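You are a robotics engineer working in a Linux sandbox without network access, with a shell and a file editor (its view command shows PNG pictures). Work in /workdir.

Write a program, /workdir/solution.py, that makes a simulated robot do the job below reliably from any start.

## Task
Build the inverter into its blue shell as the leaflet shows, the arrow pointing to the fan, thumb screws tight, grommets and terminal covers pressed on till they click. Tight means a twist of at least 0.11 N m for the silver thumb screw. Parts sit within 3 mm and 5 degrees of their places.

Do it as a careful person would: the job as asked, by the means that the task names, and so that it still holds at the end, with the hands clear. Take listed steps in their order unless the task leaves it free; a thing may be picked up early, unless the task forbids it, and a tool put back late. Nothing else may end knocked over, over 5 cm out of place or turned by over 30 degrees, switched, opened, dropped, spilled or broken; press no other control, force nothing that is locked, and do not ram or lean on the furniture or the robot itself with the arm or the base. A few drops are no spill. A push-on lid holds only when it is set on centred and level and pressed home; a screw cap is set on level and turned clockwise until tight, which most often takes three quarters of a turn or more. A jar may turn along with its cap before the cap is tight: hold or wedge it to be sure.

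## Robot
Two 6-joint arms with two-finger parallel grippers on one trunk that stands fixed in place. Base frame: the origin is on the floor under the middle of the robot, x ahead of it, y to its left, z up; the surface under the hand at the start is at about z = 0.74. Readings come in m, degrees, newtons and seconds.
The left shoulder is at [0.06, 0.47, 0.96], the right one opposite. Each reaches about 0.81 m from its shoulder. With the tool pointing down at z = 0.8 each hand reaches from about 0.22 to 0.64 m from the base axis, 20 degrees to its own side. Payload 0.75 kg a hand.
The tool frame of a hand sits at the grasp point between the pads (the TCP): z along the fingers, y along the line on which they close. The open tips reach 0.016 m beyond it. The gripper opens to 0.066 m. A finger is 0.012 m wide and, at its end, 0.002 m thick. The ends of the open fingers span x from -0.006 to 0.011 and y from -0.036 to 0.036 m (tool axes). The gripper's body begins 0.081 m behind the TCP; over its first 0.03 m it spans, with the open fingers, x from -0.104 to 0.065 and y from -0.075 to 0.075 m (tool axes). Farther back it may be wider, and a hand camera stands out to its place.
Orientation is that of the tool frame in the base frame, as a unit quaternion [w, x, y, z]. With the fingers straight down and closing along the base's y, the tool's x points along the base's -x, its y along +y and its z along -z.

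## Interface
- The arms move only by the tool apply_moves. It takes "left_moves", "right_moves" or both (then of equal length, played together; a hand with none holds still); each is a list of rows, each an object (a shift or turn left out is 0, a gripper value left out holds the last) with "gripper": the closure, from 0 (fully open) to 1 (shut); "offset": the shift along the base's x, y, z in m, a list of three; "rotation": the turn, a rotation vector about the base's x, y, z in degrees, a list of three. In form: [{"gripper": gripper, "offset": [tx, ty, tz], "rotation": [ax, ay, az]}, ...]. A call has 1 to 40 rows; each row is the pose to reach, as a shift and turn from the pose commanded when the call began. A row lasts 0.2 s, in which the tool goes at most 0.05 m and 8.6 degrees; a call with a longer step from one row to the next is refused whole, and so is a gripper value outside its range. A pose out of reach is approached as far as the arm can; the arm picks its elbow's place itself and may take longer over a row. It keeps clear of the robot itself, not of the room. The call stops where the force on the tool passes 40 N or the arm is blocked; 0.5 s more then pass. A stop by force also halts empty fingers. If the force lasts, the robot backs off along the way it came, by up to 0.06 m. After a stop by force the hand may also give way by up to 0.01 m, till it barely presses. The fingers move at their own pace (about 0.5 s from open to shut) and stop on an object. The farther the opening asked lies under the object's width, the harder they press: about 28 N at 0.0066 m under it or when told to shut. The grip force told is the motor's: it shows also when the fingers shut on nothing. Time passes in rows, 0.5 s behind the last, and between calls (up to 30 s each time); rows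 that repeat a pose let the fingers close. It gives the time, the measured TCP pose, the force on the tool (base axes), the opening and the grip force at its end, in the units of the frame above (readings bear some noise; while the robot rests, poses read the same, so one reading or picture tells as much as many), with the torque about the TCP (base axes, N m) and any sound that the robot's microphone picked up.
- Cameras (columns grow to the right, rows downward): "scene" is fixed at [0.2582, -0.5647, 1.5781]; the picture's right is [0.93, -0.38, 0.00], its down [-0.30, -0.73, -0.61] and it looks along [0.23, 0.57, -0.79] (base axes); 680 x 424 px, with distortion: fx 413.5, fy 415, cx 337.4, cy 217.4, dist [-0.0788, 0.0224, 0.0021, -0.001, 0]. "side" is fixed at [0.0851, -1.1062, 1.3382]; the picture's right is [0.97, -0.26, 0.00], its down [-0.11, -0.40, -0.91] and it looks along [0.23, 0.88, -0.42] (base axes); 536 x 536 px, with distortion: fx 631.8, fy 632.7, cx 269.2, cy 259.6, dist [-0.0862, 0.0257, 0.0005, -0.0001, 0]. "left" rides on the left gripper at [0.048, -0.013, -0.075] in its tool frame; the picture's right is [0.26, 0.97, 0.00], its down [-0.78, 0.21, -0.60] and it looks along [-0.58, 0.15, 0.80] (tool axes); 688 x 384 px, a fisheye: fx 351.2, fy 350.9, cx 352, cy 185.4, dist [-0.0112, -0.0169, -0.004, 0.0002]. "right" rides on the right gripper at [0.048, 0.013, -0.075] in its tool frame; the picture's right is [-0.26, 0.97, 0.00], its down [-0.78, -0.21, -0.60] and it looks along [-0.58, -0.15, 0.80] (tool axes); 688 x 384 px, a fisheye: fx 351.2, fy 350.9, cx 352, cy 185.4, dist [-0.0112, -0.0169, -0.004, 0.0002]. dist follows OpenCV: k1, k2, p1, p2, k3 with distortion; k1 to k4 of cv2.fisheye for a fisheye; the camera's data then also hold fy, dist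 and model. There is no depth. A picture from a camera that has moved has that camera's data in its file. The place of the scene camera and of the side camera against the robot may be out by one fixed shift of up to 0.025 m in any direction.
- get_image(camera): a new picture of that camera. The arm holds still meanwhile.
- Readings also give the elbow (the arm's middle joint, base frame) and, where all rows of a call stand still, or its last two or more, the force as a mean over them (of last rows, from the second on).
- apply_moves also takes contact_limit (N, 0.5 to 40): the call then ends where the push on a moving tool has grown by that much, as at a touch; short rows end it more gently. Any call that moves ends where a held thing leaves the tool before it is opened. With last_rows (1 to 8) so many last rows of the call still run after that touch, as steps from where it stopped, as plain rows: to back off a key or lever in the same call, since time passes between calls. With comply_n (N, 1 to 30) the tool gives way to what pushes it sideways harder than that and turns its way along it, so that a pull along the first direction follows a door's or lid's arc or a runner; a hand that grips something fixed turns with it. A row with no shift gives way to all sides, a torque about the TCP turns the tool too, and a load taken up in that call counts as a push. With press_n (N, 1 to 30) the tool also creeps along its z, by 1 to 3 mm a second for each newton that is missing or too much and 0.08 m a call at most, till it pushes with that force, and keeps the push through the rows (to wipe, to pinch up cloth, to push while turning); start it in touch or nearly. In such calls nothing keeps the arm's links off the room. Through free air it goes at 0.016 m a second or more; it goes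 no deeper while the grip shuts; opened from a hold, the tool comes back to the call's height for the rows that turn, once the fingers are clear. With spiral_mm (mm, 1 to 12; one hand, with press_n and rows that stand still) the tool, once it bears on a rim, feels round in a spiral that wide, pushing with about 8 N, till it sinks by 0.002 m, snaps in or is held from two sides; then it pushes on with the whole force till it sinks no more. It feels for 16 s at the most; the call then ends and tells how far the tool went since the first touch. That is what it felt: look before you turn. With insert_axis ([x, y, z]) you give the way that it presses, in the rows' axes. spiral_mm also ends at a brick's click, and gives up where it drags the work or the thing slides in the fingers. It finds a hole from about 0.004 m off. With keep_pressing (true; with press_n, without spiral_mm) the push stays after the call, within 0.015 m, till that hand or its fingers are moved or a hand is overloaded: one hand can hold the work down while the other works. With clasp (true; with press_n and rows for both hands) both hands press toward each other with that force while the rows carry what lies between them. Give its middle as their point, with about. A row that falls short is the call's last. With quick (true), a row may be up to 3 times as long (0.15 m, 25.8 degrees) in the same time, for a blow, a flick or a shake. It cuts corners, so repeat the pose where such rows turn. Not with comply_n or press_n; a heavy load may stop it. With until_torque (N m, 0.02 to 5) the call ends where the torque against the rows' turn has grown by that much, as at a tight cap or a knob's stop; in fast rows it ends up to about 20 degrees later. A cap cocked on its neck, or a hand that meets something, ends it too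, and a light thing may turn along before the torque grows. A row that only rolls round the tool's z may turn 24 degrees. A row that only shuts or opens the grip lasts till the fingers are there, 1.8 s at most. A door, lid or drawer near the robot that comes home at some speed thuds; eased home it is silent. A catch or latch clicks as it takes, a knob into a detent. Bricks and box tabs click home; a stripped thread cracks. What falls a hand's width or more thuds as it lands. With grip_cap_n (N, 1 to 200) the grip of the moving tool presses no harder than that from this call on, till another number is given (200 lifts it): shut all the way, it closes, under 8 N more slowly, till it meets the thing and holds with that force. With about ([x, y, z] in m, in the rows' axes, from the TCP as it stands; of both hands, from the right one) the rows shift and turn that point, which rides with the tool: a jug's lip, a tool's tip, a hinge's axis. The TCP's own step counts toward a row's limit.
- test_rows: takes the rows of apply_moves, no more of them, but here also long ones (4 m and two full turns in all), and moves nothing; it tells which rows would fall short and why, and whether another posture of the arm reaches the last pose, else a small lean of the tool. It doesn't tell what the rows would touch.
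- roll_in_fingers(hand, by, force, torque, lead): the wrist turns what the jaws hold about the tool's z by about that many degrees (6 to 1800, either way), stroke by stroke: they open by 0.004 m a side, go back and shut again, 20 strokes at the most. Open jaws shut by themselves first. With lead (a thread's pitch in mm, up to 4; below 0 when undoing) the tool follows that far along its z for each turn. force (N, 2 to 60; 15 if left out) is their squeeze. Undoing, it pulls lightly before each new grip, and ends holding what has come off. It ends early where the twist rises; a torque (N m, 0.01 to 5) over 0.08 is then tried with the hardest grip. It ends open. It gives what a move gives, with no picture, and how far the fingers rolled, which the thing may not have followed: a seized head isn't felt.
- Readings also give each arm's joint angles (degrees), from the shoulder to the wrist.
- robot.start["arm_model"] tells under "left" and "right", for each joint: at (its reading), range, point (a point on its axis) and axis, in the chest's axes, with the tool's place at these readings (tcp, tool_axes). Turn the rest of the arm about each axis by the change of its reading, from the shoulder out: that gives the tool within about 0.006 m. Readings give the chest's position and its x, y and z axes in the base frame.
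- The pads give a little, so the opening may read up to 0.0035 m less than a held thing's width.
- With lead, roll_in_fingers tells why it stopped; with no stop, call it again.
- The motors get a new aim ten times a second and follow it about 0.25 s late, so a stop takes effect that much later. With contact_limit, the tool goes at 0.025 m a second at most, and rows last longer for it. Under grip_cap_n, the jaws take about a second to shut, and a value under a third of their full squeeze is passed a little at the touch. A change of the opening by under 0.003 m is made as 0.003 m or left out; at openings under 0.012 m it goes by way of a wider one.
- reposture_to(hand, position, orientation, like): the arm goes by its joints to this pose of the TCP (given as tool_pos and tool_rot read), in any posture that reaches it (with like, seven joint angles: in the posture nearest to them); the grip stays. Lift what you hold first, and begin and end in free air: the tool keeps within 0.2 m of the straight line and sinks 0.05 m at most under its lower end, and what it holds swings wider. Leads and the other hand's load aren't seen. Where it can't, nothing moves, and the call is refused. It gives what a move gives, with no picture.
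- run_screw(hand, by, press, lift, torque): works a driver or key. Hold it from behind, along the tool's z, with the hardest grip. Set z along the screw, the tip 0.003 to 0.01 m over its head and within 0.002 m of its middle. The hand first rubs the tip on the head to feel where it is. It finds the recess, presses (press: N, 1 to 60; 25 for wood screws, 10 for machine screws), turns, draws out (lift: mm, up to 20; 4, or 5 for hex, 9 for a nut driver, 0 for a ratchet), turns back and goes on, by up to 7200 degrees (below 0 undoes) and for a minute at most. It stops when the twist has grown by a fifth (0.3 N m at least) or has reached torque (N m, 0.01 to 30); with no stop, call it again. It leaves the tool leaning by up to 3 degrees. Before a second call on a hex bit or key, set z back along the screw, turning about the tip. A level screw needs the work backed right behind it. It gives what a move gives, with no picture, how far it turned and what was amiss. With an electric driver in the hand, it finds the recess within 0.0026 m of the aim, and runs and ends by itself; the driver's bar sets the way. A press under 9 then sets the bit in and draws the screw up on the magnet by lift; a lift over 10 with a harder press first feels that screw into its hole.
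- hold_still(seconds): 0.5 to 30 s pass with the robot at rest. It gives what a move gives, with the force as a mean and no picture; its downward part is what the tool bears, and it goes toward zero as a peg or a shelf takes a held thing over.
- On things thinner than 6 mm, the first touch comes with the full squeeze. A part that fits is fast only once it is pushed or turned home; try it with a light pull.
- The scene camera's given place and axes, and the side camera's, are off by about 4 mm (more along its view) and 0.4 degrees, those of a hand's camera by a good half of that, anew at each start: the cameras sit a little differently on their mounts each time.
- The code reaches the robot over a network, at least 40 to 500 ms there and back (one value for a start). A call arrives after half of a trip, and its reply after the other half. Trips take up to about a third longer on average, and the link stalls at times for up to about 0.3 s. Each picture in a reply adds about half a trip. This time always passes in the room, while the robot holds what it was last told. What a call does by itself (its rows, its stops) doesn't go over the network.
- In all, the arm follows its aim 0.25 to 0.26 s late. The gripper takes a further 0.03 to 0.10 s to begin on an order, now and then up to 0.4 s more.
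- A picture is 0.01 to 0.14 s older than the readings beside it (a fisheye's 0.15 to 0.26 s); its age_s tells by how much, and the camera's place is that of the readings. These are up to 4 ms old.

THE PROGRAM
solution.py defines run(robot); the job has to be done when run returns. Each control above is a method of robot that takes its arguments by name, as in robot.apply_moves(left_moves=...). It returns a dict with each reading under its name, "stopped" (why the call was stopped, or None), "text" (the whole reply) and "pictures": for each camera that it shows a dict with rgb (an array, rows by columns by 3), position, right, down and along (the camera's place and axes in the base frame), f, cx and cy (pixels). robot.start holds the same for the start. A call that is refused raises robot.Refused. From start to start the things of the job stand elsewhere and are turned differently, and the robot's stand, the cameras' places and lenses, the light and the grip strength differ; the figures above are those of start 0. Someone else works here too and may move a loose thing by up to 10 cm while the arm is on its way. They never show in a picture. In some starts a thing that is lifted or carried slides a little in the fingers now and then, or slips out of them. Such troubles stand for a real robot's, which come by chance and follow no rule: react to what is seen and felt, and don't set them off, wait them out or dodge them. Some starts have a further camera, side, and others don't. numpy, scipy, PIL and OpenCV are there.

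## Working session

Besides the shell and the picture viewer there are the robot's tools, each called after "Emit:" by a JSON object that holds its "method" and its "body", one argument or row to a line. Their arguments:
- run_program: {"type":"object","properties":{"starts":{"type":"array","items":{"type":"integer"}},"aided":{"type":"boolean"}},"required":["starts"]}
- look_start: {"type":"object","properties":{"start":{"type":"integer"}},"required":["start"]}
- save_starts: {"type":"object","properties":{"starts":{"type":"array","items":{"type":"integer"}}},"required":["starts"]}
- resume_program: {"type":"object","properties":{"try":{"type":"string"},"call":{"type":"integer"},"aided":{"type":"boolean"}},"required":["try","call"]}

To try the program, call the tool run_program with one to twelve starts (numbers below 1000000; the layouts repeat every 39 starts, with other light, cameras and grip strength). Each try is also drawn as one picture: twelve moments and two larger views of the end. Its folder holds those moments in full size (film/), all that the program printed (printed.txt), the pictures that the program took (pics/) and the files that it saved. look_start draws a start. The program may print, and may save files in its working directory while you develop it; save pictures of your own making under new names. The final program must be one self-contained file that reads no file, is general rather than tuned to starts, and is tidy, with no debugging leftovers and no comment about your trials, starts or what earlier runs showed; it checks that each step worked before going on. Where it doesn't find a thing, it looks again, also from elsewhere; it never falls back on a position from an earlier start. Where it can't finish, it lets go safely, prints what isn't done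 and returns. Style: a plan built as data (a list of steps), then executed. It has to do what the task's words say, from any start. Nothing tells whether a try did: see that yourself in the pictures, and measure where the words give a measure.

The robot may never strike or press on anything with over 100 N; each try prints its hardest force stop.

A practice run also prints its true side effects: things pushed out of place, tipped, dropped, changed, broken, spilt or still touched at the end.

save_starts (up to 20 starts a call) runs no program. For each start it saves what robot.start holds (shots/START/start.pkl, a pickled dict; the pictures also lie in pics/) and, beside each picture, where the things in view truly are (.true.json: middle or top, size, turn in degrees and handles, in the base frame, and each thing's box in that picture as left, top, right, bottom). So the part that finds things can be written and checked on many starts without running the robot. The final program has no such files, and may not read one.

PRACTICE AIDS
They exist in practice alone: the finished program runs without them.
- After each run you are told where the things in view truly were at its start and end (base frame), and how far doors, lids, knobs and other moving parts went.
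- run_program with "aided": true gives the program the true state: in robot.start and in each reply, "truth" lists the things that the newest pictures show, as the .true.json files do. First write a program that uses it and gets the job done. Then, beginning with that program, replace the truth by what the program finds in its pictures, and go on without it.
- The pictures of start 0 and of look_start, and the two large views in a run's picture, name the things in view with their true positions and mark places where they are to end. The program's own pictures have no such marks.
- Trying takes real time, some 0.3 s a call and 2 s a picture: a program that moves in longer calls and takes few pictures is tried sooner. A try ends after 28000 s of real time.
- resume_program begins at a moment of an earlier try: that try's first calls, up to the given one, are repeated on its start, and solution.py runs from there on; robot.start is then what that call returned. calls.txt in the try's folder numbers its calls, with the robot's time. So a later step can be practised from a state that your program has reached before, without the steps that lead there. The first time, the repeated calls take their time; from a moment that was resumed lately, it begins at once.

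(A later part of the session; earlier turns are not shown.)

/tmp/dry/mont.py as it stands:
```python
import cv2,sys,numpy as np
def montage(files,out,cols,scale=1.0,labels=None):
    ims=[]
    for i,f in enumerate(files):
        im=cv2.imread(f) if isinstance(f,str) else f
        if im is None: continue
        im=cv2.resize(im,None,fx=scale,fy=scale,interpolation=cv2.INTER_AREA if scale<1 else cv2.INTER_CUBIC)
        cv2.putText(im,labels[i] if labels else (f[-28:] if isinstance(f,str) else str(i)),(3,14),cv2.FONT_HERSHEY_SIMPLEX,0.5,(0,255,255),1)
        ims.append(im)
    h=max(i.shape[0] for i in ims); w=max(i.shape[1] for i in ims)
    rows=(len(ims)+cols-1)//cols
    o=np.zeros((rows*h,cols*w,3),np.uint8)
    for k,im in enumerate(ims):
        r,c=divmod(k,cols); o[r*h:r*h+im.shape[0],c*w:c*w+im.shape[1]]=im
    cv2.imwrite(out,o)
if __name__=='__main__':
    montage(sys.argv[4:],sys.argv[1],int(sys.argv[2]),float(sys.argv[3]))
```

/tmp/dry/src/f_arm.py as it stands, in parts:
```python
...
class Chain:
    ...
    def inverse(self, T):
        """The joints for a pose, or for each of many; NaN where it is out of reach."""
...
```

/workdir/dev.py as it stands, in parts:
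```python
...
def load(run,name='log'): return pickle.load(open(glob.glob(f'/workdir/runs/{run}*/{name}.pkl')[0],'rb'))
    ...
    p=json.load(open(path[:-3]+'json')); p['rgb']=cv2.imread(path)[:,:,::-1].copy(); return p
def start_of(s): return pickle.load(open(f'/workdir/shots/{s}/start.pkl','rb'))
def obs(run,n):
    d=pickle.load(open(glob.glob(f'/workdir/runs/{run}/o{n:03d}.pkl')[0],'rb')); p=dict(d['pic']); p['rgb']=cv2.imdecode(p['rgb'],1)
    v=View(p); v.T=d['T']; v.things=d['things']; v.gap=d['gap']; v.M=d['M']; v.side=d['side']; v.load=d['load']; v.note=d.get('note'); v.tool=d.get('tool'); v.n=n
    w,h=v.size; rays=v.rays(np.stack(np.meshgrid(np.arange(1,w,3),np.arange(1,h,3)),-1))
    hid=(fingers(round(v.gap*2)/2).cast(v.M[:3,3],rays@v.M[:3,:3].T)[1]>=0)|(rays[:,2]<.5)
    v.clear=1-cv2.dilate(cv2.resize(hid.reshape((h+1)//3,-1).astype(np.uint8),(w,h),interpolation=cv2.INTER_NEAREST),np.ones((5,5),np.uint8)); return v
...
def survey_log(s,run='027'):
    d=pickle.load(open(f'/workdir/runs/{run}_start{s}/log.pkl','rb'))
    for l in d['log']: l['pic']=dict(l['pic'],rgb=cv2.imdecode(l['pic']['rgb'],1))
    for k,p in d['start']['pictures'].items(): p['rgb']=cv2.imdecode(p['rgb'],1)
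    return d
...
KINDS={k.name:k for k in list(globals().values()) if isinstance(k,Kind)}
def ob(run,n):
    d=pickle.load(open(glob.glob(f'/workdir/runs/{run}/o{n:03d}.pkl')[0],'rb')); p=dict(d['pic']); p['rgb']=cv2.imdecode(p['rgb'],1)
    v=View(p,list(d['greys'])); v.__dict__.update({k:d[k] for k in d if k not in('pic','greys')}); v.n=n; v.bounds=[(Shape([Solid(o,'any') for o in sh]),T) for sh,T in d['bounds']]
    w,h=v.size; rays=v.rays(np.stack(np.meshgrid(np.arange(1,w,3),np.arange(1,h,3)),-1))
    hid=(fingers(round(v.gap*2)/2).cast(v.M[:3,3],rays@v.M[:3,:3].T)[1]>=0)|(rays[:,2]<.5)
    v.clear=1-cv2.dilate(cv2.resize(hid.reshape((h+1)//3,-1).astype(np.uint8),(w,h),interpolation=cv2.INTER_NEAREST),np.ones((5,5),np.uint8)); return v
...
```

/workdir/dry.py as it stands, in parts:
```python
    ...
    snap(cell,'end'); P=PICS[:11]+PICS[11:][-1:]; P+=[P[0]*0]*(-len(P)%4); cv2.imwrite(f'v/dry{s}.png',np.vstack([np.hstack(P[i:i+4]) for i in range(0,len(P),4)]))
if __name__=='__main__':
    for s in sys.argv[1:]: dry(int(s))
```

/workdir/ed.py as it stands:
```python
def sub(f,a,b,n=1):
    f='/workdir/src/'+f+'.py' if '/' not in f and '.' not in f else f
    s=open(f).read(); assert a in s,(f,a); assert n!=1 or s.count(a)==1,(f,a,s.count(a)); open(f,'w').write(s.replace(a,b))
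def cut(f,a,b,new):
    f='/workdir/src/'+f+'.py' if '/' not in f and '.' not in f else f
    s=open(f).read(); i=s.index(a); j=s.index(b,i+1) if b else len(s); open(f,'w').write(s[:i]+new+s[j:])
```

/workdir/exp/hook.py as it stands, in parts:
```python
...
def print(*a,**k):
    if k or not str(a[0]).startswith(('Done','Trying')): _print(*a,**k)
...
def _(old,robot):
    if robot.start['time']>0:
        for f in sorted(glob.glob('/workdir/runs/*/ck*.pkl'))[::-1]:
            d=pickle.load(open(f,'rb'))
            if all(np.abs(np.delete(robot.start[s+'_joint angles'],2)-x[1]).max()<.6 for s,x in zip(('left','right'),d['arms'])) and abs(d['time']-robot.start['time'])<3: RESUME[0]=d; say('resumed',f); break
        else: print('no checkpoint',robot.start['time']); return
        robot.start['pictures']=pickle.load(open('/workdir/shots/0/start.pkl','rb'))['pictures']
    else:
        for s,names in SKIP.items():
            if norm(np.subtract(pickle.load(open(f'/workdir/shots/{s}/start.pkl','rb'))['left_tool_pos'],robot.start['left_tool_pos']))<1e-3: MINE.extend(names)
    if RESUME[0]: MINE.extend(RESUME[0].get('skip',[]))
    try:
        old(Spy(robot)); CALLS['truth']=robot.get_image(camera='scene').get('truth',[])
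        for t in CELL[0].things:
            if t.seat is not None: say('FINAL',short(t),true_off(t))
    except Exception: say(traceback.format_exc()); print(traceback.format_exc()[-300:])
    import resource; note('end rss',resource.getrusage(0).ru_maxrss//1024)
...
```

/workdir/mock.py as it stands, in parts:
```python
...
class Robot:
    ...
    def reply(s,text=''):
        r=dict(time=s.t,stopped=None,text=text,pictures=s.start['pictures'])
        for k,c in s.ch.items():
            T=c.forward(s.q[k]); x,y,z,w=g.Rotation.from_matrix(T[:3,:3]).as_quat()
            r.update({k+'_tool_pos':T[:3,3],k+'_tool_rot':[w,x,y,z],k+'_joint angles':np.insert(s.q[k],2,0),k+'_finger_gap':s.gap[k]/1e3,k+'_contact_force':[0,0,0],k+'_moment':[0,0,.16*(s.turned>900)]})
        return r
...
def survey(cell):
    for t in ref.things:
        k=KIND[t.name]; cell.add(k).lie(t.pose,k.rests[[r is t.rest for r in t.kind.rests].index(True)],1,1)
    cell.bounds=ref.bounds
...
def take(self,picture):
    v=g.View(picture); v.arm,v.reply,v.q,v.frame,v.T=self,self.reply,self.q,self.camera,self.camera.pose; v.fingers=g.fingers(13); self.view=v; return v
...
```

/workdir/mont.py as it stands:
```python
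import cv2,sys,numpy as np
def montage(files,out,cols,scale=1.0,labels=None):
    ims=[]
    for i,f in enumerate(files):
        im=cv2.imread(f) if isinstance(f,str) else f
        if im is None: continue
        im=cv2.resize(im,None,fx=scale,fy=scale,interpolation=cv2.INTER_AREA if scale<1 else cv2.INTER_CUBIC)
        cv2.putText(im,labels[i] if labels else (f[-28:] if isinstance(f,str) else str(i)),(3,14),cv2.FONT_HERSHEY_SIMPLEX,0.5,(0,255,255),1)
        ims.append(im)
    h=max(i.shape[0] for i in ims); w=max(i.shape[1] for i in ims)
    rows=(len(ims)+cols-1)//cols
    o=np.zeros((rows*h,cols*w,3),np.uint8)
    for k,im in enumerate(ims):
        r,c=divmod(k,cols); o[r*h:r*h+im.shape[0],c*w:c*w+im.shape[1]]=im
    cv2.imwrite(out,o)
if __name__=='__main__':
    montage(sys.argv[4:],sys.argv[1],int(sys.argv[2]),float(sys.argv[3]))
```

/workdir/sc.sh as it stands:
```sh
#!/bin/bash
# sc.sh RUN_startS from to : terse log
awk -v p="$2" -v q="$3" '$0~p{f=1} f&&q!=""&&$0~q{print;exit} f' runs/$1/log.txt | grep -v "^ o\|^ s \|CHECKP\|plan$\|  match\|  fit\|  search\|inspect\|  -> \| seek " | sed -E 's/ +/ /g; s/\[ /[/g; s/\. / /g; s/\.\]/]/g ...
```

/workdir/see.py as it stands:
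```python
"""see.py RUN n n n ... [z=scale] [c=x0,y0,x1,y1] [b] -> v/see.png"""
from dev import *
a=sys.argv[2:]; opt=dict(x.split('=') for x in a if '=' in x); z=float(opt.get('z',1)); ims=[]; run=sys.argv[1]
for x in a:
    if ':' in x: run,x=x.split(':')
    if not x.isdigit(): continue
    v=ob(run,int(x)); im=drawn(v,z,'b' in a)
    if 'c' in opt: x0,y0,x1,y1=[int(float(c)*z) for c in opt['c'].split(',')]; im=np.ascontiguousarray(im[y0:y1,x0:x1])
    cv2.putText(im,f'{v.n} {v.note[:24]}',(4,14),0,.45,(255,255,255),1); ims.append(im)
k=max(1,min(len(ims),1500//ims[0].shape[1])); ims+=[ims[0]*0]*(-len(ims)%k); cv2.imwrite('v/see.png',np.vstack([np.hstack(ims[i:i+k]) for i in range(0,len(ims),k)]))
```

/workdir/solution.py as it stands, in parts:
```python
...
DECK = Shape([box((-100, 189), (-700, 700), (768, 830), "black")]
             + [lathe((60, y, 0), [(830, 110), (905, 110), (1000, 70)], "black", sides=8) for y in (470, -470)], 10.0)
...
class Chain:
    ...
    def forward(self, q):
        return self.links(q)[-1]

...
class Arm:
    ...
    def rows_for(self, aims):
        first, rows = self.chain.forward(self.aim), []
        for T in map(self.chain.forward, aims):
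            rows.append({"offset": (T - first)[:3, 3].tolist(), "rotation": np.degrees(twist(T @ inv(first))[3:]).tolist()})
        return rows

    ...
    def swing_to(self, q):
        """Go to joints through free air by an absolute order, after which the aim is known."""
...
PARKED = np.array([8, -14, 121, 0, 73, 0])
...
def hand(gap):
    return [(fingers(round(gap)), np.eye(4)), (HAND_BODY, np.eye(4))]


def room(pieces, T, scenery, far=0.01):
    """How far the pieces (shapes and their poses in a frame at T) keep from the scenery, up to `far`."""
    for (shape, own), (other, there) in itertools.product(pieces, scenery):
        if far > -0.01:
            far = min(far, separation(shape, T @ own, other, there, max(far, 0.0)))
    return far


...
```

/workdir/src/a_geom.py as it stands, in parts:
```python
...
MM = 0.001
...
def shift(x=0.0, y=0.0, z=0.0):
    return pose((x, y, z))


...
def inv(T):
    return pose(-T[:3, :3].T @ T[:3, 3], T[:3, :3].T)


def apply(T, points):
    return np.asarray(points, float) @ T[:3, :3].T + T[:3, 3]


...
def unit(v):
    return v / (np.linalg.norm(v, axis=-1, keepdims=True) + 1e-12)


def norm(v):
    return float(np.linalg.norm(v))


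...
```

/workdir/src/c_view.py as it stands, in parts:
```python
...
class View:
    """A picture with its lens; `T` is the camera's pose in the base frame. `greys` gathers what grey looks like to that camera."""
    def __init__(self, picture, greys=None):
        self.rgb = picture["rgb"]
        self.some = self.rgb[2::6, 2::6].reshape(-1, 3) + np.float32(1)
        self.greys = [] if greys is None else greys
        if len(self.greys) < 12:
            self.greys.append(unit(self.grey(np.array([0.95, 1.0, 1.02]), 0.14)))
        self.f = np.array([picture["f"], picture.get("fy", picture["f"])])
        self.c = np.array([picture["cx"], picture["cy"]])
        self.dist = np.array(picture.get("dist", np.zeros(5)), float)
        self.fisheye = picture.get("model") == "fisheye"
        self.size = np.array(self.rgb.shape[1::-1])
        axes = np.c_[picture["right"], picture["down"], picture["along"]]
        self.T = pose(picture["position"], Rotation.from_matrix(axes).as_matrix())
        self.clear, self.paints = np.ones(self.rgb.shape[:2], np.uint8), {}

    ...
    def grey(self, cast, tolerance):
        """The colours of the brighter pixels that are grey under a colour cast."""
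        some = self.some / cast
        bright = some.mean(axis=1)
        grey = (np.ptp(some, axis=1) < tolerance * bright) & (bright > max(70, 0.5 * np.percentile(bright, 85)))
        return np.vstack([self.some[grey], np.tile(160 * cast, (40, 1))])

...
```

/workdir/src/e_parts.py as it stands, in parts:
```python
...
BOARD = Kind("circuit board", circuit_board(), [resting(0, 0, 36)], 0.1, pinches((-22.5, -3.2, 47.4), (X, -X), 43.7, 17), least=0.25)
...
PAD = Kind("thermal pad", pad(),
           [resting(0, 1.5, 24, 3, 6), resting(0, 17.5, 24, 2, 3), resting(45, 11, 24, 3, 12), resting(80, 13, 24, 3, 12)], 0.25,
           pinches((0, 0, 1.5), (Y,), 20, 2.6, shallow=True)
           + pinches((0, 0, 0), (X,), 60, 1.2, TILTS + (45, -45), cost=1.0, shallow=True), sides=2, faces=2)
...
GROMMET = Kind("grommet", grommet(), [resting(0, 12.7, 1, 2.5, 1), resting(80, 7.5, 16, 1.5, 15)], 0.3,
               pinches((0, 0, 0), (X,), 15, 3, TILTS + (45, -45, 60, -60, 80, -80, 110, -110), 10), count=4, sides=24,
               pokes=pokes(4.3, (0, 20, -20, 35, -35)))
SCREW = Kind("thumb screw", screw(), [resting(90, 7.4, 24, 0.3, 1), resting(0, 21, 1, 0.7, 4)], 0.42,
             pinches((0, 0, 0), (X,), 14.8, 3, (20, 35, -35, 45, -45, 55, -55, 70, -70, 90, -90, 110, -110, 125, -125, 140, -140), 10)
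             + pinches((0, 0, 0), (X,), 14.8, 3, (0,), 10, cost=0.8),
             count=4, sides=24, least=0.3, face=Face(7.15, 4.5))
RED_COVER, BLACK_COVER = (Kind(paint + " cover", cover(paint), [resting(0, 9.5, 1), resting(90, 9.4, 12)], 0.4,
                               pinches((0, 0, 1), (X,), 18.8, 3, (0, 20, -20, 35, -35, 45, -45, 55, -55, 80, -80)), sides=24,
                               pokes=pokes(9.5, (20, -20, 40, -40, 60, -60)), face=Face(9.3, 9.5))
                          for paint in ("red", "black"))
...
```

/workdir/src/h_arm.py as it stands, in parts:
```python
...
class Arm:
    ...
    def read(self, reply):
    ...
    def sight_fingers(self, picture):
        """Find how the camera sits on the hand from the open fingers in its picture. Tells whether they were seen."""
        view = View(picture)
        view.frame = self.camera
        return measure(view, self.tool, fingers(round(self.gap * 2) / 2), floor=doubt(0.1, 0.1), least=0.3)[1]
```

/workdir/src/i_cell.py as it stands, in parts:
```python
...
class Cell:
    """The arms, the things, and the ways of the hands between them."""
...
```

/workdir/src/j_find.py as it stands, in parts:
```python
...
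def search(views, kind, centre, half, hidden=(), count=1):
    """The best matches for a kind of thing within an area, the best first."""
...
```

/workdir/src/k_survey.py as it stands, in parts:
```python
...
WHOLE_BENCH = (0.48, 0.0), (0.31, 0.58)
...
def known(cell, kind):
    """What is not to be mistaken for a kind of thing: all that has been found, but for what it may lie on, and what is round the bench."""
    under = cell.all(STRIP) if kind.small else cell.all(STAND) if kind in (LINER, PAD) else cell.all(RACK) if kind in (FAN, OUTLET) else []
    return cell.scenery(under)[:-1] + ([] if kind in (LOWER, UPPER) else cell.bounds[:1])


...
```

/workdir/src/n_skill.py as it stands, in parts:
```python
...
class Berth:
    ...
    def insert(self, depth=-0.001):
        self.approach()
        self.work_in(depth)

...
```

View /workdir/v/see.png

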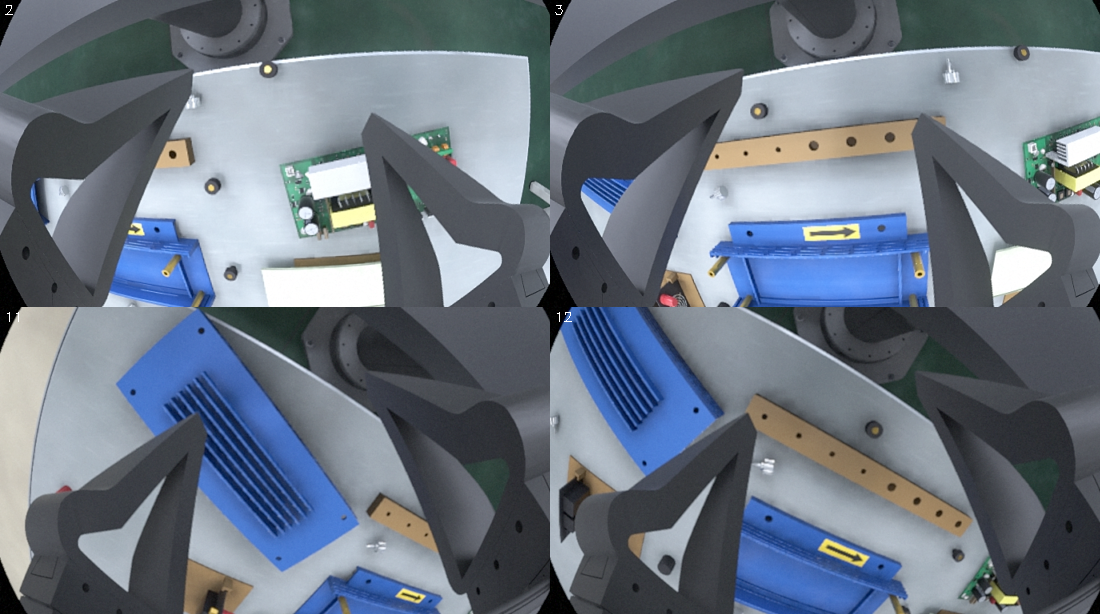

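```bash
cd /workdir && cat > /tmp/t1.py <<'E'
from dev import *
for s in (8,0,9,3):
    run=f'035_start{s}'; V=[ob(run,n) for n in range(1,19)]; L=ob(run,30)
    sc=[(KINDS[n].shape,T) for n,T in L.things if T[2,3]>0 and not KINDS[n].small and n!='strip']+L.bounds[1:]
    tr=np.array([t['centre'] for v in V for t in v.truth if 'gromm' in t['name']])
    for d in (0,8,14,20):
        b=[(L.bounds[0][0],shift(x=-d*MM)@L.bounds[0][1])]
        r=search(V,GROMMET,*WHOLE_BENCH,sc+b,4)
        print(s,d,' '.join(f"{m.score:.2f}{'*' if np.linalg.norm(tr[:,:2]-m.T[:2,3],axis=1).min()<.02 else ''}@{m.T[0,3]:.3f},{m.T[1,3]:.2f}" for m in r))
E
PYTHONPATH=$PYTHONPATH:. python /tmp/t1.py
```

```text
8 0 0.68@0.525,-0.14 0.32@0.409,0.30 0.36@0.248,-0.36 0.21*@0.461,0.17 0.19@0.522,0.34 0.11*@0.279,-0.01 0.02*@0.353,0.18
8 8 0.68@0.525,-0.14 0.34@0.238,-0.36 0.32@0.409,0.30 0.21*@0.461,0.17 0.19@0.522,0.34 0.11*@0.279,-0.01 0.02*@0.353,0.18
8 14 0.68@0.525,-0.14 0.32@0.409,0.30 0.21*@0.461,0.17 0.19@0.522,0.34 0.11*@0.279,-0.01 0.02*@0.353,0.18
8 20 0.68@0.525,-0.14 0.32@0.409,0.30 0.21*@0.461,0.17 0.19@0.522,0.34 0.11*@0.279,-0.01 0.02*@0.353,0.18
0 0 0.68@0.659,-0.27 0.44@0.305,0.27 0.23*@0.279,-0.14 0.06*@0.269,0.20 0.04*@0.403,0.41 -0.21@0.373,-0.39
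0 8 0.68@0.659,-0.27 0.44@0.305,0.27 0.23*@0.279,-0.14 0.20@0.569,-0.29 0.04*@0.403,0.41 -0.21@0.373,-0.39
0 14 0.68@0.659,-0.27 0.44@0.305,0.27 0.23*@0.279,-0.14 0.20@0.569,-0.29 0.04*@0.403,0.41 -0.21@0.373,-0.39
0 20 0.68@0.659,-0.27 0.44@0.305,0.27 0.23*@0.279,-0.14 0.20@0.569,-0.29 0.04*@0.403,0.41 -0.21@0.373,-0.39
9 0 0.67*@0.308,0.14 0.78@0.660,-0.21 0.45*@0.291,-0.09 0.36*@0.532,-0.06 0.27*@0.206,0.06 0.31@0.237,-0.10
9 8 0.67*@0.308,0.14 0.78@0.660,-0.21 0.45*@0.291,-0.09 0.36*@0.532,-0.06 0.31@0.237,-0.10 0.25*@0.206,0.06
9 14 0.67*@0.308,0.14 0.78@0.660,-0.21 0.45*@0.291,-0.09 0.36*@0.532,-0.06 0.31@0.237,-0.10 0.25*@0.206,0.06
9 20 0.67*@0.308,0.14 0.78@0.660,-0.21 0.45*@0.291,-0.09 0.36*@0.532,-0.06 0.31@0.237,-0.10 0.25*@0.206,0.06
3 0 0.59*@0.316,-0.16 0.59*@0.600,0.24 0.45*@0.518,0.18 0.40*@0.389,-0.20 0.69@0.670,-0.28 0.35@0.336,0.36
3 8 0.59*@0.316,-0.16 0.59*@0.600,0.24 0.45*@0.518,0.18 0.40*@0.389,-0.20 0.69@0.670,-0.28 0.35@0.336,0.36
3 14 0.59*@0.316,-0.16 0.59*@0.600,0.24 0.45*@0.518,0.18 0.40*@0.389,-0.20 0.69@0.670,-0.28 0.35@0.336,0.36
3 20 0.59*@0.316,-0.16 0.59*@0.600,0.24 0.79@0.228,0.01 0.45*@0.518,0.18 0.40*@0.389,-0.20 0.69@0.670,-0.28
```

```bash
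cd /workdir && cat > rs.py <<'E'
"""rs.py RUN_startS: replay a run's first tour through the survey; candidates for small things are only listed"""
import dev; from dev import *
def recorded(run,cell,ns,mount):
    V=[]
    for n in ns:
        d=pickle.load(open(glob.glob(f'/workdir/runs/{run}/o{n:03d}.pkl')[0],'rb')); p=dict(d['pic']); p['rgb']=cv2.imdecode(p['rgb'],1)
        if d['note']: break
        a=cell.arms[d['side']=='right']; T=View(p).T@inv(mount[a]); x,y,z,w=Rotation.from_matrix(T[:3,:3]).as_quat(); k=a.side
        a.read({'text':'',k+'_finger_gap':d['gap']/1e3,k+'_contact_force':[0,0,0],k+'_moment':[0,0,0],k+'_tool_rot':[w,x,y,z],k+'_tool_pos':T[:3,3],k+'_joint angles':np.insert(a.chain.inverse(T),2,0)})
        v=a.take(p); v.truth=d['truth']; V.append(v)
    return V
def replayed(run,on_inspect=None):
    s=int(run.split('start')[1])
    if not os.path.exists(f'/workdir/shots/{s}'): s%=39
    class R: start=start_of(s)
    cell=Cell(R); mount={a:a.camera.T.copy() for a in cell.arms}; [a.sight_fingers(R.start['pictures'][a.side]) for a in cell.arms]
    V=recorded(run,cell,range(1,19),mount); dev.tour=lambda c:V; dev.inspect=on_inspect or (lambda *a:0)
    survey(cell); return cell,V
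def star(V,kind,T):
    key=kind.name.split()[-1] if kind in(BOARD,PAD,SCREW,RED_COVER,BLACK_COVER) else kind.name.split()[0]
    return '*' if any(key in t['name'] and norm(np.subtract(t['centre'],apply(T,kind.shape.middle))[:2])<.02 for v in V for t in v.truth) else ''
if __name__=='__main__':
    old=dev.search; found={}
    def spy(views,kind,*a):
        r=old(views,kind,*a); found[kind.name]=' '.join(f'{m.score:.2f}{star(views,kind,m.T)}' for m in r[:kind.count+2]); return r
    dev.search=spy
    for run in sys.argv[1:]:
        cell,V=replayed(run); print(run,'|'.join(f'{k.split()[0][:3] if k[:2]!="th" else k[-5:]} {x}' for k,x in found.items()))
E
python - <<'E'
from ed import *
sub('src/c_view.py','''            self.greys.append(unit(self.grey(np.array([0.95, 1.0, 1.02]), 0.14)))
''','''            cast = np.ones(3)
            for tolerance in (0.45, 0.3, 0.2):
                cast = unit(np.median(self.grey(cast, tolerance), axis=0)) * np.sqrt(3)
            self.greys.append(unit(self.grey(cast, 0.14)))
''')
E
for s in 8 21 0 9; do echo 035_start$s; done | xargs -P2 -n2 python rs.py
```

```text
035_start8 low 0.72* 0.50|upp 0.81*|lin 0.75*|cir 0.32*|fan 0.79*|out 0.53* -0.58|rac 0.76 -0.40|sta 0.61|str 0.83|l pad 0.83* -0.36|red 0.55|bla 0.75* 0.07* 0.10|gro 0.80 0.68* 0.62* 0.56*|screw 0.88* 0.84* 0.70* 0.68* 0.31 0.20
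035_start21 low 0.70* 0.45|upp 0.83*|lin 0.74*|cir 0.44*|fan 0.83*|out 0.52* 0.05|rac 0.74|sta 0.55|str 0.85|l pad 0.90* -0.51|red 0.67|bla 0.76* 0.28* 0.14*|gro 0.90 0.76* 0.79* 0.67* 0.68* 0.56|screw 0.75* 0.87* 0.87* 0.84* 0.45
035_start0 low 0.71* 0.33|upp 0.70* -0.24|lin 0.82*|cir 0.28*|fan 0.79*|out 0.65* -0.38|rac 0.75|sta 0.59|str 0.86|l pad 0.87* -0.47|red 0.66|bla 0.64* 0.24* 0.35|gro 0.74* 0.77* 0.64* 0.72 0.45 0.29|screw 0.87* 0.84* 0.61* 0.57* 0.04 -0.11
035_start9 low 0.81* 0.43|upp 0.77*|lin 0.83*|cir 0.24*|fan 0.77* 0.31|out 0.52*|rac 0.73|sta 0.55|str 0.81|l pad 0.91* 0.13|red 0.59|bla 0.64* 0.03* -0.06*|gro 0.72* 0.68* 0.63* 0.84 0.63* 0.32|screw 0.84* 0.70* 0.65* 0.79* 0.10 0.06
```

```bash
cd /workdir && cat > /tmp/t1.py <<'E'
from rs import *
for s in sys.argv[1:]:
    cell,V=replayed(f'035_start{s}'); kn=known(cell,GROMMET); print(s,cell.bounds[0][0].solids[0].corners.max(0))
    for d in (0,8,14,20):
        b=[(kn[-1][0],shift(x=-d*MM)@kn[-1][1])]
        r=search(V,GROMMET,*WHOLE_BENCH,kn[:-1]+b,5)
        print(s,d,' '.join(f"{m.score:.2f}{star(V,GROMMET,m.T)}@{m.T[0,3]:.3f}" for m in r))
E
echo 8 0 9 3 | tr ' ' '\n' | PYTHONPATH=$PYTHONPATH:. xargs -P2 -n2 python /tmp/t1.py
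```

```text
8 [0.24 0.9  0.  ]
8 0 0.80@0.530 0.68*@0.273 0.62*@0.453 0.56*@0.344 0.13@0.315
8 8 0.75*@0.240 0.80@0.530 0.68*@0.273 0.62*@0.453 0.56*@0.344
8 14 0.76*@0.240 0.80@0.530 0.68*@0.273 0.62*@0.453 0.56*@0.344
8 20 0.75*@0.240 0.80@0.530 0.68*@0.273 0.62*@0.453 0.56*@0.344
0 [0.24 0.9  0.  ]
0 0 0.74*@0.268 0.77*@0.268 0.64*@0.390 0.72@0.645 0.45@0.381 0.29@0.506 0.11@0.301
0 8 0.74*@0.268 0.77*@0.268 0.64*@0.390 0.72@0.645 0.45@0.381 0.29@0.506 0.11@0.301
0 14 0.74*@0.268 0.77*@0.268 0.64*@0.390 0.72@0.645 0.45@0.381 0.29@0.506 0.11@0.301
0 20 0.74*@0.268 0.77*@0.268 0.64*@0.390 0.72@0.645 0.45@0.381 0.29@0.506 0.11@0.301
9 [0.19 0.9  0.  ]
9 0 0.72*@0.315 0.68*@0.307 0.63*@0.536 0.84@0.667 0.63*@0.212 0.32@0.252
9 8 0.72*@0.315 0.68*@0.307 0.63*@0.536 0.84@0.667 0.63*@0.212 0.32@0.252
9 14 0.72*@0.315 0.68*@0.307 0.63*@0.536 0.84@0.667 0.63*@0.212 0.32@0.252
9 20 0.72*@0.315 0.68*@0.307 0.63*@0.536 0.84@0.667 0.63*@0.212 0.32@0.252
3 [0.24 0.9  0.  ]
3 0 0.69*@0.325 0.76*@0.597 0.66*@0.515 0.66*@0.401 0.67@0.675 0.38@0.299 0.28@0.510
3 8 0.69*@0.325 0.76*@0.597 0.66*@0.515 0.66*@0.401 0.67@0.675 0.38@0.299 0.28@0.510
3 14 0.69*@0.325 0.76*@0.597 0.66*@0.515 0.66*@0.401 0.67@0.675 0.38@0.299 0.28@0.510
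3 20 0.69*@0.325 0.76*@0.597 0.66*@0.515 0.66*@0.401 0.67@0.675 0.38@0.299 0.28@0.510
```

```bash
cd /workdir && W=150 ./sc.sh 035_start3 "STEP fan" "STEP outlet" 30; echo; W=150 ./sc.sh 035_start9 "take liner" "STEP liner" 8;  grep "search liner" runs/035_start9/log.txt | head -6; echo; W=150 ./sc.sh 035_start12 "take liner" "STEP liner" 20
```

```text
STEP fan end 1415
 sought pad lost true[412 71 781] y158 t75
@1501 take scr2[367 -125 747] y52 t89 right tilt 45
 shut 13.7 [0.1 -0.9 -0.2 0 -0.2 0.3] scr2[367 -125 747] y-128 t89 true[364 -127 747] y143 t90
 inhand 13.7 [0 -0.3 -1.1 4.6 -0.1 0.1]
@1525 bring scr2 to strip [311.9 -97.2 761.4]
 entered 0.010000000000000002 [-1.2 0.9 8.5 0.9 0.6 2.2] F [-0.8 2.2 -1.8]
 rub 2.0 from 7.5 [-0.3 0.4 3.1 -0.1 0 0.4] F [-2.5 0.6 2.4]
 sunk True [-0.2 2.4 -3.8 5.1 0.2 0.2] F [-4.5 -1.3 -0.9]
 result scr2 True [-1.2 2.9 0 0 -0.1 0 ] true[310 -99 755] y-61 t0
@1565 slide to [0.4 0 ] 105 6
@1565 take low[404 70 770] y89 t0 left tilt 22
 shut 3.0 [-0.3 0.1 -0.5 0.3 0.2 -0.2] low[405 70 770] y89 t0 true[405 67 769] y89 t0
 slid low[427 -41 770] y104 t0 true[426 -45 769] y103 t0
@1598 take out[525 -267 771] y1 t6 right tilt 20
 TROUBLE ("a place is out of the right arm's reach",) @ reach < travel < close_in < pick < fetch
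 sought pad lost true[433 -39 781] y171 t78
@1692 take out[525 -267 771] y1 t6 right tilt 20
 TROUBLE ('the outlet end is not where it was',) @ sight < close_in < pick < fetch
 sought out[523 -266 772] y1 t4 true[520 -270 770] y0 t87
 sought pad lost true[433 -39 781] y171 t78
@1807 take out[523 -266 771] y1 t4 right tilt 20
 TROUBLE ("a place is out of the right arm's reach",) @ reach < travel < close_in < pick < fetch
 sought pad lost true[433 -39 781] y171 t78
@1904 take out[523 -266 771] y1 t4 right tilt 20
 TROUBLE ('the outlet end is not where it was',) @ sight < close_in < pick < fetch
 sought out[524 -266 771] y1 t4 true[520 -270 770] y0 t87
 sought pad lost true[433 -39 781] y171 t78
@2013 take out[524 -266 771] y1 t4 right tilt 20
 TROUBLE ("a place is out of the right arm's reach",) @ reach < travel < close_in < pick < fetch

@305 take liner[430 242 759] y89 t0 left tilt 0
 shut 0.0 [-0.1 0.4 0.6 0.1 -0.2 0 ] liner[430 242 759] y-91 t0 true[425 245 758] y-90 t0
 TROUBLE ('the liner has left the fingers',) @ check_load < pick < fetch
 !! 338.2 heard: thud, thud, thud
 sought liner lost true[356 522 2] y-22 t0
 TROUBLE ('the liner is nowhere to be seen',) @ carry_out
 sought liner lost true[356 522 2] y-22 t0
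 TROUBLE ('the liner is nowhere to be seen',) @ carry_out
  search liner 0.82/13269@0.421,0.248
  search liner 
  search liner 
  search liner 
  search liner 
  search liner 

@764 take liner[427 244 758] y90 t0 left tilt 0
 shut 0.0 [-0.4 -0.4 0.3 0.1 0.1 0.2] liner[427 245 758] y90 t0 true[425 245 758] y-90 t0
 TROUBLE ('the liner has left the fingers',) @ check_load < pick < fetch
 !! 799.4 heard: thud
 sought liner[373 444 744] y144 t1 true[371 444 742] y-35 t0
@886 take liner[373 444 744] y144 t1 left tilt 0
 shut 0.0 [0.6 0.4 -0.2 0.1 -0.2 -0.3] liner[373 444 743] y145 t1 true[371 444 742] y-35 t0
 TROUBLE ('the liner has left the fingers',) @ check_load < pick < fetch
 !! 915.7 heard: thud
 sought liner[371 450 744] y157 t1 true[368 451 742] y-23 t0
@918 take liner[371 450 744] y157 t1 left tilt 0
 shut 0.0 [0.1 0.4 -0.3 0.1 0 0.3] liner[370 451 743] y-23 t0 true[368 451 742] y-23 t0
 TROUBLE ('the liner has left the fingers',) @ check_load < pick < fetch
 sought liner[371 451 743] y157 t0 true[368 452 742] y-22 t0
@950 take liner[371 451 743] y157 t0 left tilt 0
 shut 0.0 [0.5 -0.4 0 0 -0.1 0.3] liner[371 452 743] y157 t0 true[368 452 742] y-22 t0
 inhand 0.0 [-0.3 0.1 -0.8 0.4 0 0.3]
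@964 bring liner to seat [377.8 -20.9 743.2]
 entered 0.008 [-0.4 -0.3 8.7 0.9 0.1 -0.3] F [6.9 -9.6 -0.6]
 rub 1 from 1.9 [2.1 -0.8 -5 -0.1 -0.6 -0.3] F [-5.3 9.7 2 ]
```

```bash
cd /workdir && awk '/take out/{f=1} f' runs/035_start3/log.txt | grep -B2 "outlet end is not where" | cut -c1-200 | head -8; awk '/take out/{f=1} f' runs/035_start3/log.txt | grep "take out" | cut -c1-200 | head -7; for s in 9 12; do grep -B1 "liner has left" runs/035_start$s/log.txt | grep "^ o" | cut -c1-150; done; grep -B1 "fingers did not shut on the fan" runs/035_start0/log.txt | cut -c1-150;  grep -A8 "take fan" runs/035_start0/log.txt | cut -c1-170 | grep "take\|shut\| s "
```

```text
 o330 r out:0.49/0.5 low:0.85/1.1 up:0.87/0.9 rack:0.76/0.7 gro0:0.75/0.9 | fan:0.24(29) scr3:0.40(120)
 o331 r low:0.61/0.4 up:0.78/0.7 rack:0.74/0.5 scr1:0.60/0.6 gro0:0.57/0.4 | out:0.37(313) fan:0.00(14) scr3:0.29(35)
   TROUBLE ('the outlet end is not where it was',) @ sight < close_in < pick < fetch < carry_out
--
 o380 r out:0.52/1.3 low:0.82/0.9 up:0.92/1.0 rack:0.72/1.2 scr3:0.53/1.3 gro0:0.62/1.0 | fan:0.33(63)
 o381 r low:0.55/0.8 up:0.81/1.0 rack:0.74/0.9 scr1:0.65/0.9 gro0:0.57/0.8 | out:0.37(319) fan:0.06(18) scr3:0.35(31)
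   TROUBLE ('the outlet end is not where it was',) @ sight < close_in < pick < fetch < carry_out
== t=1598 c=856 cpu=149 take out[ 525. -267.  771.] y1 t6 right tilt 20 w 24.1 q [21.2 62.  41.5  4.5 98.4 21.2]
== t=1692 c=905 cpu=157 take out[ 525. -267.  771.] y1 t6 right tilt 20 w 24.1 q [  21.5   59.2   46.6    4.6   95.9 -158.4]
== t=1807 c=963 cpu=167 take out[ 523. -266.  771.] y1 t4 right tilt 20 w 24.1 q [20.3 62.5 40.9  6.9 99.4 20. ]
== t=1904 c=1012 cpu=176 take out[ 523. -266.  771.] y1 t4 right tilt 20 w 24.1 q [  20.5   60.4   44.6    7.    97.8 -160. ]
== t=2013 c=1069 cpu=186 take out[ 524. -266.  771.] y1 t4 right tilt 20 w 24.1 q [20.4 62.8 40.3  6.5 99.5 20.3]
== t=2110 c=1118 cpu=194 take out[ 524. -266.  771.] y1 t4 right tilt 20 w 24.1 q [  20.6   60.4   44.6    6.7   97.8 -159.7]
 o53 l liner:0.91/0.4 board:0.63/0.8 stand:0.67/0.5 pad:0.75/0.5 gro0:0.72/0.8 | 
 o111 l liner:1.00/0.5 strip:0.42/0.4 board:0.44/0.3 stand:0.88/0.3 pad:0.78/0.4 | 
 o138 l liner:0.92/0.8 board:0.72/0.5 scr0:0.58/0.5 | scr1:0.38(21)
 o144 l board:0.52/0.6 stand:0.94/1.3 | liner:0.00(44)
 s n=1 left=1.02 [ 1.   0.2 -0.4 -0.4  0.1  0.1]
   TROUBLE ('the fingers did not shut on the fan end as they should',) @ close_in < pick < fetch < carry_out
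--
 s n=4 left=0.45 [ 0.4 -0.1 -0.2 -0.7  0.3  0.1]
   TROUBLE ('the fingers did not shut on the fan end as they should',) @ close_in < pick < fetch < carry_out
== t=812 c=415 cpu=81 take fan[ 516. -194.  772.] y180 t3 right tilt 30 w 16.6 q [ 36.2  34.9  99.1 -38.6  24.1  62.3]
 s n=1 left=1.02 [ 1.   0.2 -0.4 -0.4  0.1  0.1]
   TROUBLE ('the fingers did not shut on the fan end as they should',) @ close_in < pick < fetch < carry_out
== t=843 c=428 cpu=83 take fan[ 517. -195.  771.] y180 t3 right tilt 30 w 16.6 q [ 36.3  34.9  99.1 -39.1  24.4  62.5]
 s n=4 left=0.45 [ 0.4 -0.1 -0.2 -0.7  0.3  0.1]
   TROUBLE ('the fingers did not shut on the fan end as they should',) @ close_in < pick < fetch < carry_out
== t=878 c=444 cpu=86 take fan[ 516. -196.  771.] y180 t3 right tilt 30 w 16.6 q [ 36.2  34.8  99.4 -39.4  24.1  62.8]
 s n=0 left=0.95 [ 0.9  0.6 -0.1  0.1 -0.4 -0.2]
  shut 15.4 [ 0.  -0.3  0.3  0.  -0.3 -0.1] fan[ 516. -196.  771.] y180 t3 true[ 519. -199.  771.] y180.0 t87
```

```bash
cd /workdir && python see.py 035_start3 330 331 035_start9:53 035_start12:144 z=1.05; grep -n "take fan" runs/035_start0/log.txt | head -2; python - <<'E'
from dev import *
import re
L=open('runs/035_start0/log.txt').read().split('\n'); i=[k for k,l in enumerate(L) if 'take fan' in l][0]
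print('\n'.join(l[:150] for l in L[i:i+12]))
E
grep -h "shut.*fan\[\|shut.*out\[" runs/03*/log.txt | awk '{print $2}' | tr '\n' ' '
```

```text
333:== t=812 c=415 cpu=81 take fan[ 516. -194.  772.] y180 t3 right tilt 30 w 16.6 q [ 36.2  34.9  99.1 -38.6  24.1  62.3]
342:== t=843 c=428 cpu=83 take fan[ 517. -195.  771.] y180 t3 right tilt 30 w 16.6 q [ 36.3  34.9  99.1 -39.1  24.4  62.5]
== t=812 c=415 cpu=81 take fan[ 516. -194.  772.] y180 t3 right tilt 30 w 16.6 q [ 36.2  34.9  99.1 -38.6  24.1  62.3]
 o116 r fan:0.81/1.9 low:0.67/1.9 rack:0.68/1.7 out:0.56/2.0 scr2:0.56/0.7 | blk:0.44(41) scr0:0.39(131)
 o117 r fan:0.77/0.2 low:0.96/0.2 rack:0.59/0.2 out:0.45/0.2 blk:0.96/0.4 scr2:0.61/0.2 | scr0:0.37(121)
 s n=1 left=1.02 [ 1.   0.2 -0.4 -0.4  0.1  0.1]
   TROUBLE ('the fingers did not shut on the fan end as they should',) @ close_in < pick < fetch < carry_out
 o118 l low:0.75/4.4 strip:1.00/1.2 board:0.30/4.5 stand:0.98/1.2 pad:0.73/4.5 gro0:0.73/4.6 gro1:0.71/4.2 gro2:0.98/4.8 gro3:0.84/4.3 | 
CHECKPOINT 428 842.8
== t=843 c=428 cpu=83 plan
CHECKPOINT 428 842.8
== t=843 c=428 cpu=83 take fan[ 517. -195.  771.] y180 t3 right tilt 30 w 16.6 q [ 36.3  34.9  99.1 -39.1  24.4  62.5]
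 o119 r fan:0.77/1.5 low:0.75/2.0 rack:0.57/0.5 out:0.52/0.7 blk:0.96/0.4 scr0:0.63/0.7 scr2:0.57/0.6 | 
 o120 r fan:0.76/0.3 low:0.90/0.4 rack:0.56/0.4 out:0.44/0.4 blk:0.96/0.3 scr0:0.48/0.3 scr2:0.61/0.3 | 
15.1 23.5 23.5 15.2 15.2 15.2 23.7 15.4 23.7 15.4 23.6 15.1 23.4 15.2 23.5 15.2 23.6 15.2 23.7 15.1 23.8 15.0 23.7 
```

View /workdir/v/see.png

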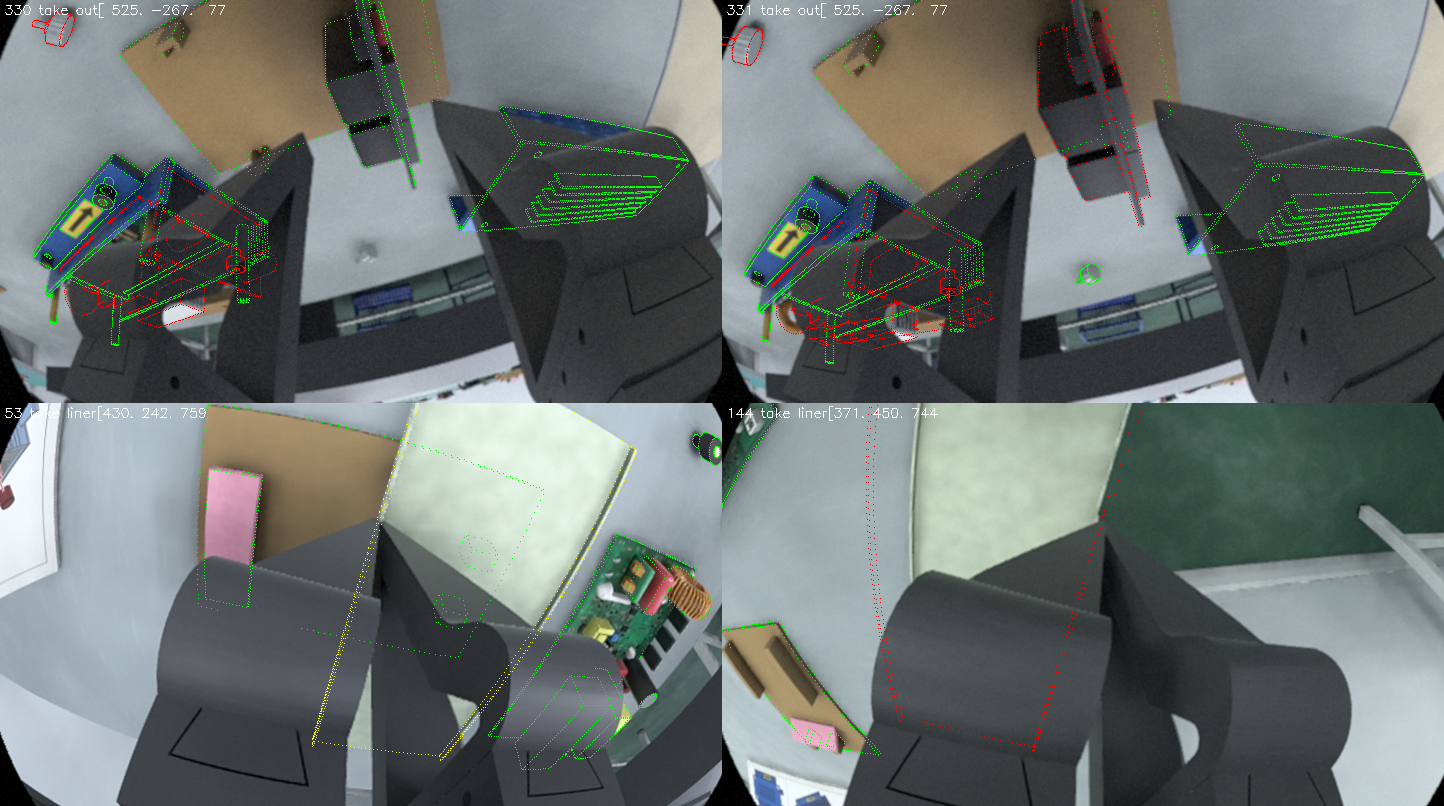

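```bash
cd /workdir && cat src/f_arm.py; grep -h -A1 "out of reach" runs/03[2-8]*/log.txt | grep '!!' | cut -c1-260 | sed -E 's/[0-9]+\.[0-9]+/N/g' | sort | uniq -c | sort -rn | head; for f in runs/03[2-8]*/log.txt; do awk -v f=$f '/^== /{n=$0} /own limits/{print substr(f,6,11), substr(n,1,140)}' $f; done | sed -E 's/ +/ /g; s/c=[0-9]+ cpu=[0-9]+//' | head -20
```

```text
# ---------------------------------------------------------------- the arms

UPPER_ARM, FOREARM, WRIST = np.hypot(0.3, 0.06), 0.3, 0.2
CROOK = np.degrees(np.arctan2(0.06, 0.3))
JOINT_RANGE = np.array([[-60, -90, 14, -150, 8, -163], [120, 66, 165, 150, 118, 163]])
POINTING_DOWN = turn(Y, 180)


class Chain:
    """The geometry of one arm. Joints are in degrees: waist, shoulder, elbow, forearm roll, pitch, roll."""

    def __init__(self, side):
        self.sense = 1 if side == "right" else -1
        self.shoulder = np.array([0.06, -0.47 * self.sense, 0.96])

    def links(self, q):
        """The frames just after each joint, and last the tool's."""
        frames = [pose(self.shoulder) @ turn(Z, self.sense * q[0])]
        for length, axis, angle in ((0, Y, q[1] + CROOK), (UPPER_ARM, Y, q[2] - CROOK), (FOREARM, Z, self.sense * q[3]),
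                                    (0, Y, q[4]), (0, Z, self.sense * q[5]), (WRIST, Z, 0)):
            frames.append(frames[-1] @ shift(z=length) @ turn(axis, angle))
        return frames

    def forward(self, q):
        return self.links(q)[-1]

    def jacobian(self, q):
        """The tool's shift (m) and turn (radians) in base axes for each degree of each joint."""
        *frames, tool = self.links(q)
        axes = np.array([T[:3, 1] if k in (1, 2, 4) else self.sense * T[:3, 2] for k, T in enumerate(frames)])
        arms = tool[:3, 3] - np.array([T[:3, 3] for T in frames])
        return np.radians(np.c_[np.cross(axes, arms), axes].T)

    def inverse(self, T):
        """The joints for a pose, or for each of many; NaN where it is out of reach."""
        x, y, z = np.moveaxis(T[..., :3, 3] - WRIST * T[..., :3, 2] - self.shoulder, -1, 0)
        span = np.sqrt(x * x + y * y + z * z)
        span = np.where((span > 0.1) & (span < UPPER_ARM + FOREARM), span, np.nan)
        waist = np.arctan2(y, x)
        lean = np.arctan2(np.hypot(x, y), z) - np.arccos((UPPER_ARM ** 2 + span ** 2 - FOREARM ** 2) / (2 * UPPER_ARM * span))
        bend = np.pi - np.arccos((UPPER_ARM ** 2 + FOREARM ** 2 - span ** 2) / (2 * UPPER_ARM * FOREARM))
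        rx, ry, rz = np.moveaxis(T[..., :3, :3], (-2, -1), (0, 1))
        rx, ry = np.cos(waist) * rx + np.sin(waist) * ry, np.cos(waist) * ry - np.sin(waist) * rx
        rx, rz = np.cos(lean + bend) * rx - np.sin(lean + bend) * rz, np.cos(lean + bend) * rz + np.sin(lean + bend) * rx
        q = np.degrees(np.stack([self.sense * waist, lean, bend, self.sense * np.arctan2(ry[2], rx[2]),
                                 np.arccos(np.clip(rz[2], -1, 1)), self.sense * np.arctan2(rz[1], -rz[0])], -1))
        q += (0, -CROOK, CROOK, 0, 0, 0)
        return np.where(((q >= JOINT_RANGE[0]) & (q <= JOINT_RANGE[1])).all(axis=-1, keepdims=True), q, np.nan)


def lag(chain, q):
    """By how many degrees weight leaves each joint off its aim, and by how many friction holds it back."""
    _, shoulder, elbow, wrist, _, _, tool = (np.hypot(*(T[:2, 3] - chain.shoulder[:2])) for T in chain.links(q))
    upper, fore, hand = elbow - shoulder, wrist - elbow, tool - wrist
    return (np.array([0, 0.27 + 3.15 * upper + 2.25 * fore + 0.6 * hand, 1.3 * fore - 0.1, 0, 0, 0]),
            np.array([0.19, 0.6 + 1.7 * upper + 0.95 * fore + 0.6 * hand, 0.38 + 0.35 * fore, 0.29, 0.32, 0.27]))
      1    !! N right hand out of reach, approached as far as the arm can: row 7 (row 7: joint 6 at its end (1 is at the shoulder); short by N m and N degrees)
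      1    !! N right hand out of reach, approached as far as the arm can: row 35 (row 35: the arm would meet the robot's body; short by N m and N degrees)
      1    !! N right hand out of reach, approached as far as the arm can: row 25 (row 25: the arm would meet the robot's body; short by N m and N degrees)
      1    !! N right hand out of reach, approached as far as the arm can: row 22 (row 22: the arm would meet the robot's body; short by N m and N degrees)
      1    !! N right hand out of reach, approached as far as the arm can: row 1 (row 1: the arm would meet the robot's body; short by N m and N degrees)
035_start12 == t=1615  bring scr2 to seat [ 368.6 -124.2 808.9] q [ 52.1 27.6 99.4 -10.9 45.9 -124.7]
035_start12 == t=1681  bring scr2 to bench [ 259.6 -147.2 761.5] q [ 75.7 32.1 110.9 -39.8 53.9 -47.2]
035_start6/ == t=2334  bring blk to seat [333.2 104. 785.5] q [ 76.5 55.9 61.5 -53.5 49.7 87.7]
035_start6/ == t=2395  bring blk to seat [333. 103.5 785.5] q [ 74.2 49.8 75.2 -63.5 33.4 108.4]
037_start2/ == t=1671  bring scr1 to bench [ 260. -155. 747.4] q [ 59.8 42.1 90.2 -6.2 72.8 -12.8]
```

```bash
cd /workdir && cat build.py; cat > exp/body.py <<'E'
import pickle
def run(robot):
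    cell=Cell(robot); rng=np.random.default_rng(1); out=[]
    for a in cell.arms: a.swing_to(PARKED)
    a=cell.arms[1]; a.swing_to(np.array([45,10,95,0,70,0.]))
    while len(out)<700:
        q=rng.uniform([20,0,30,-90,15,-140],[110,64,150,90,112,140]); T=a.chain.forward(q)
        if not (.19<T[0,3]<.45 and .75<T[2,3]<.93 and T[2,2]<-.35 and T[1,3]<.25): continue
        c=room(hand(30),T,[(DECK,np.eye(4))],.09)
        if not -.008<c<.06: continue
        out.append((q,c,robot.test_rows(right_moves=a.rows_for([q]))['text']))
    pickle.dump(out,open('body.pkl','wb')); print(out[0][2]); print(out[1][2])
E
python build.py exp/body.py && tail -3 solution.py | cut -c1-100
```

```text
import sys,glob
"""build.py [extra files]: concatenates src/*.py (all, or those before the letter given as -x) and extras into solution.py"""
args=sys.argv[1:]; upto='z'
if args and args[0].startswith('-'): upto=args.pop(0)[1]
s=''.join(open(f).read() for f in sorted(glob.glob('/workdir/src/*.py')) if f.split('/')[-1][0]<=upto)
for a in args: s+='\n\n'+open(a).read()
if args: s='import os; os.environ["OMP_NUM_THREADS"]=os.environ["OPENBLAS_NUM_THREADS"]="1"\n'+s
open('/workdir/solution.py','w').write(s); compile(s,'solution.py','exec'); print(len(s.splitlines()),'lines')
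2820 lines
        if not -.008<c<.06: continue
        out.append((q,c,robot.test_rows(right_moves=a.rows_for([q]))['text']))
    pickle.dump(out,open('body.pkl','wb')); print(out[0][2]); print(out[1][2])
```

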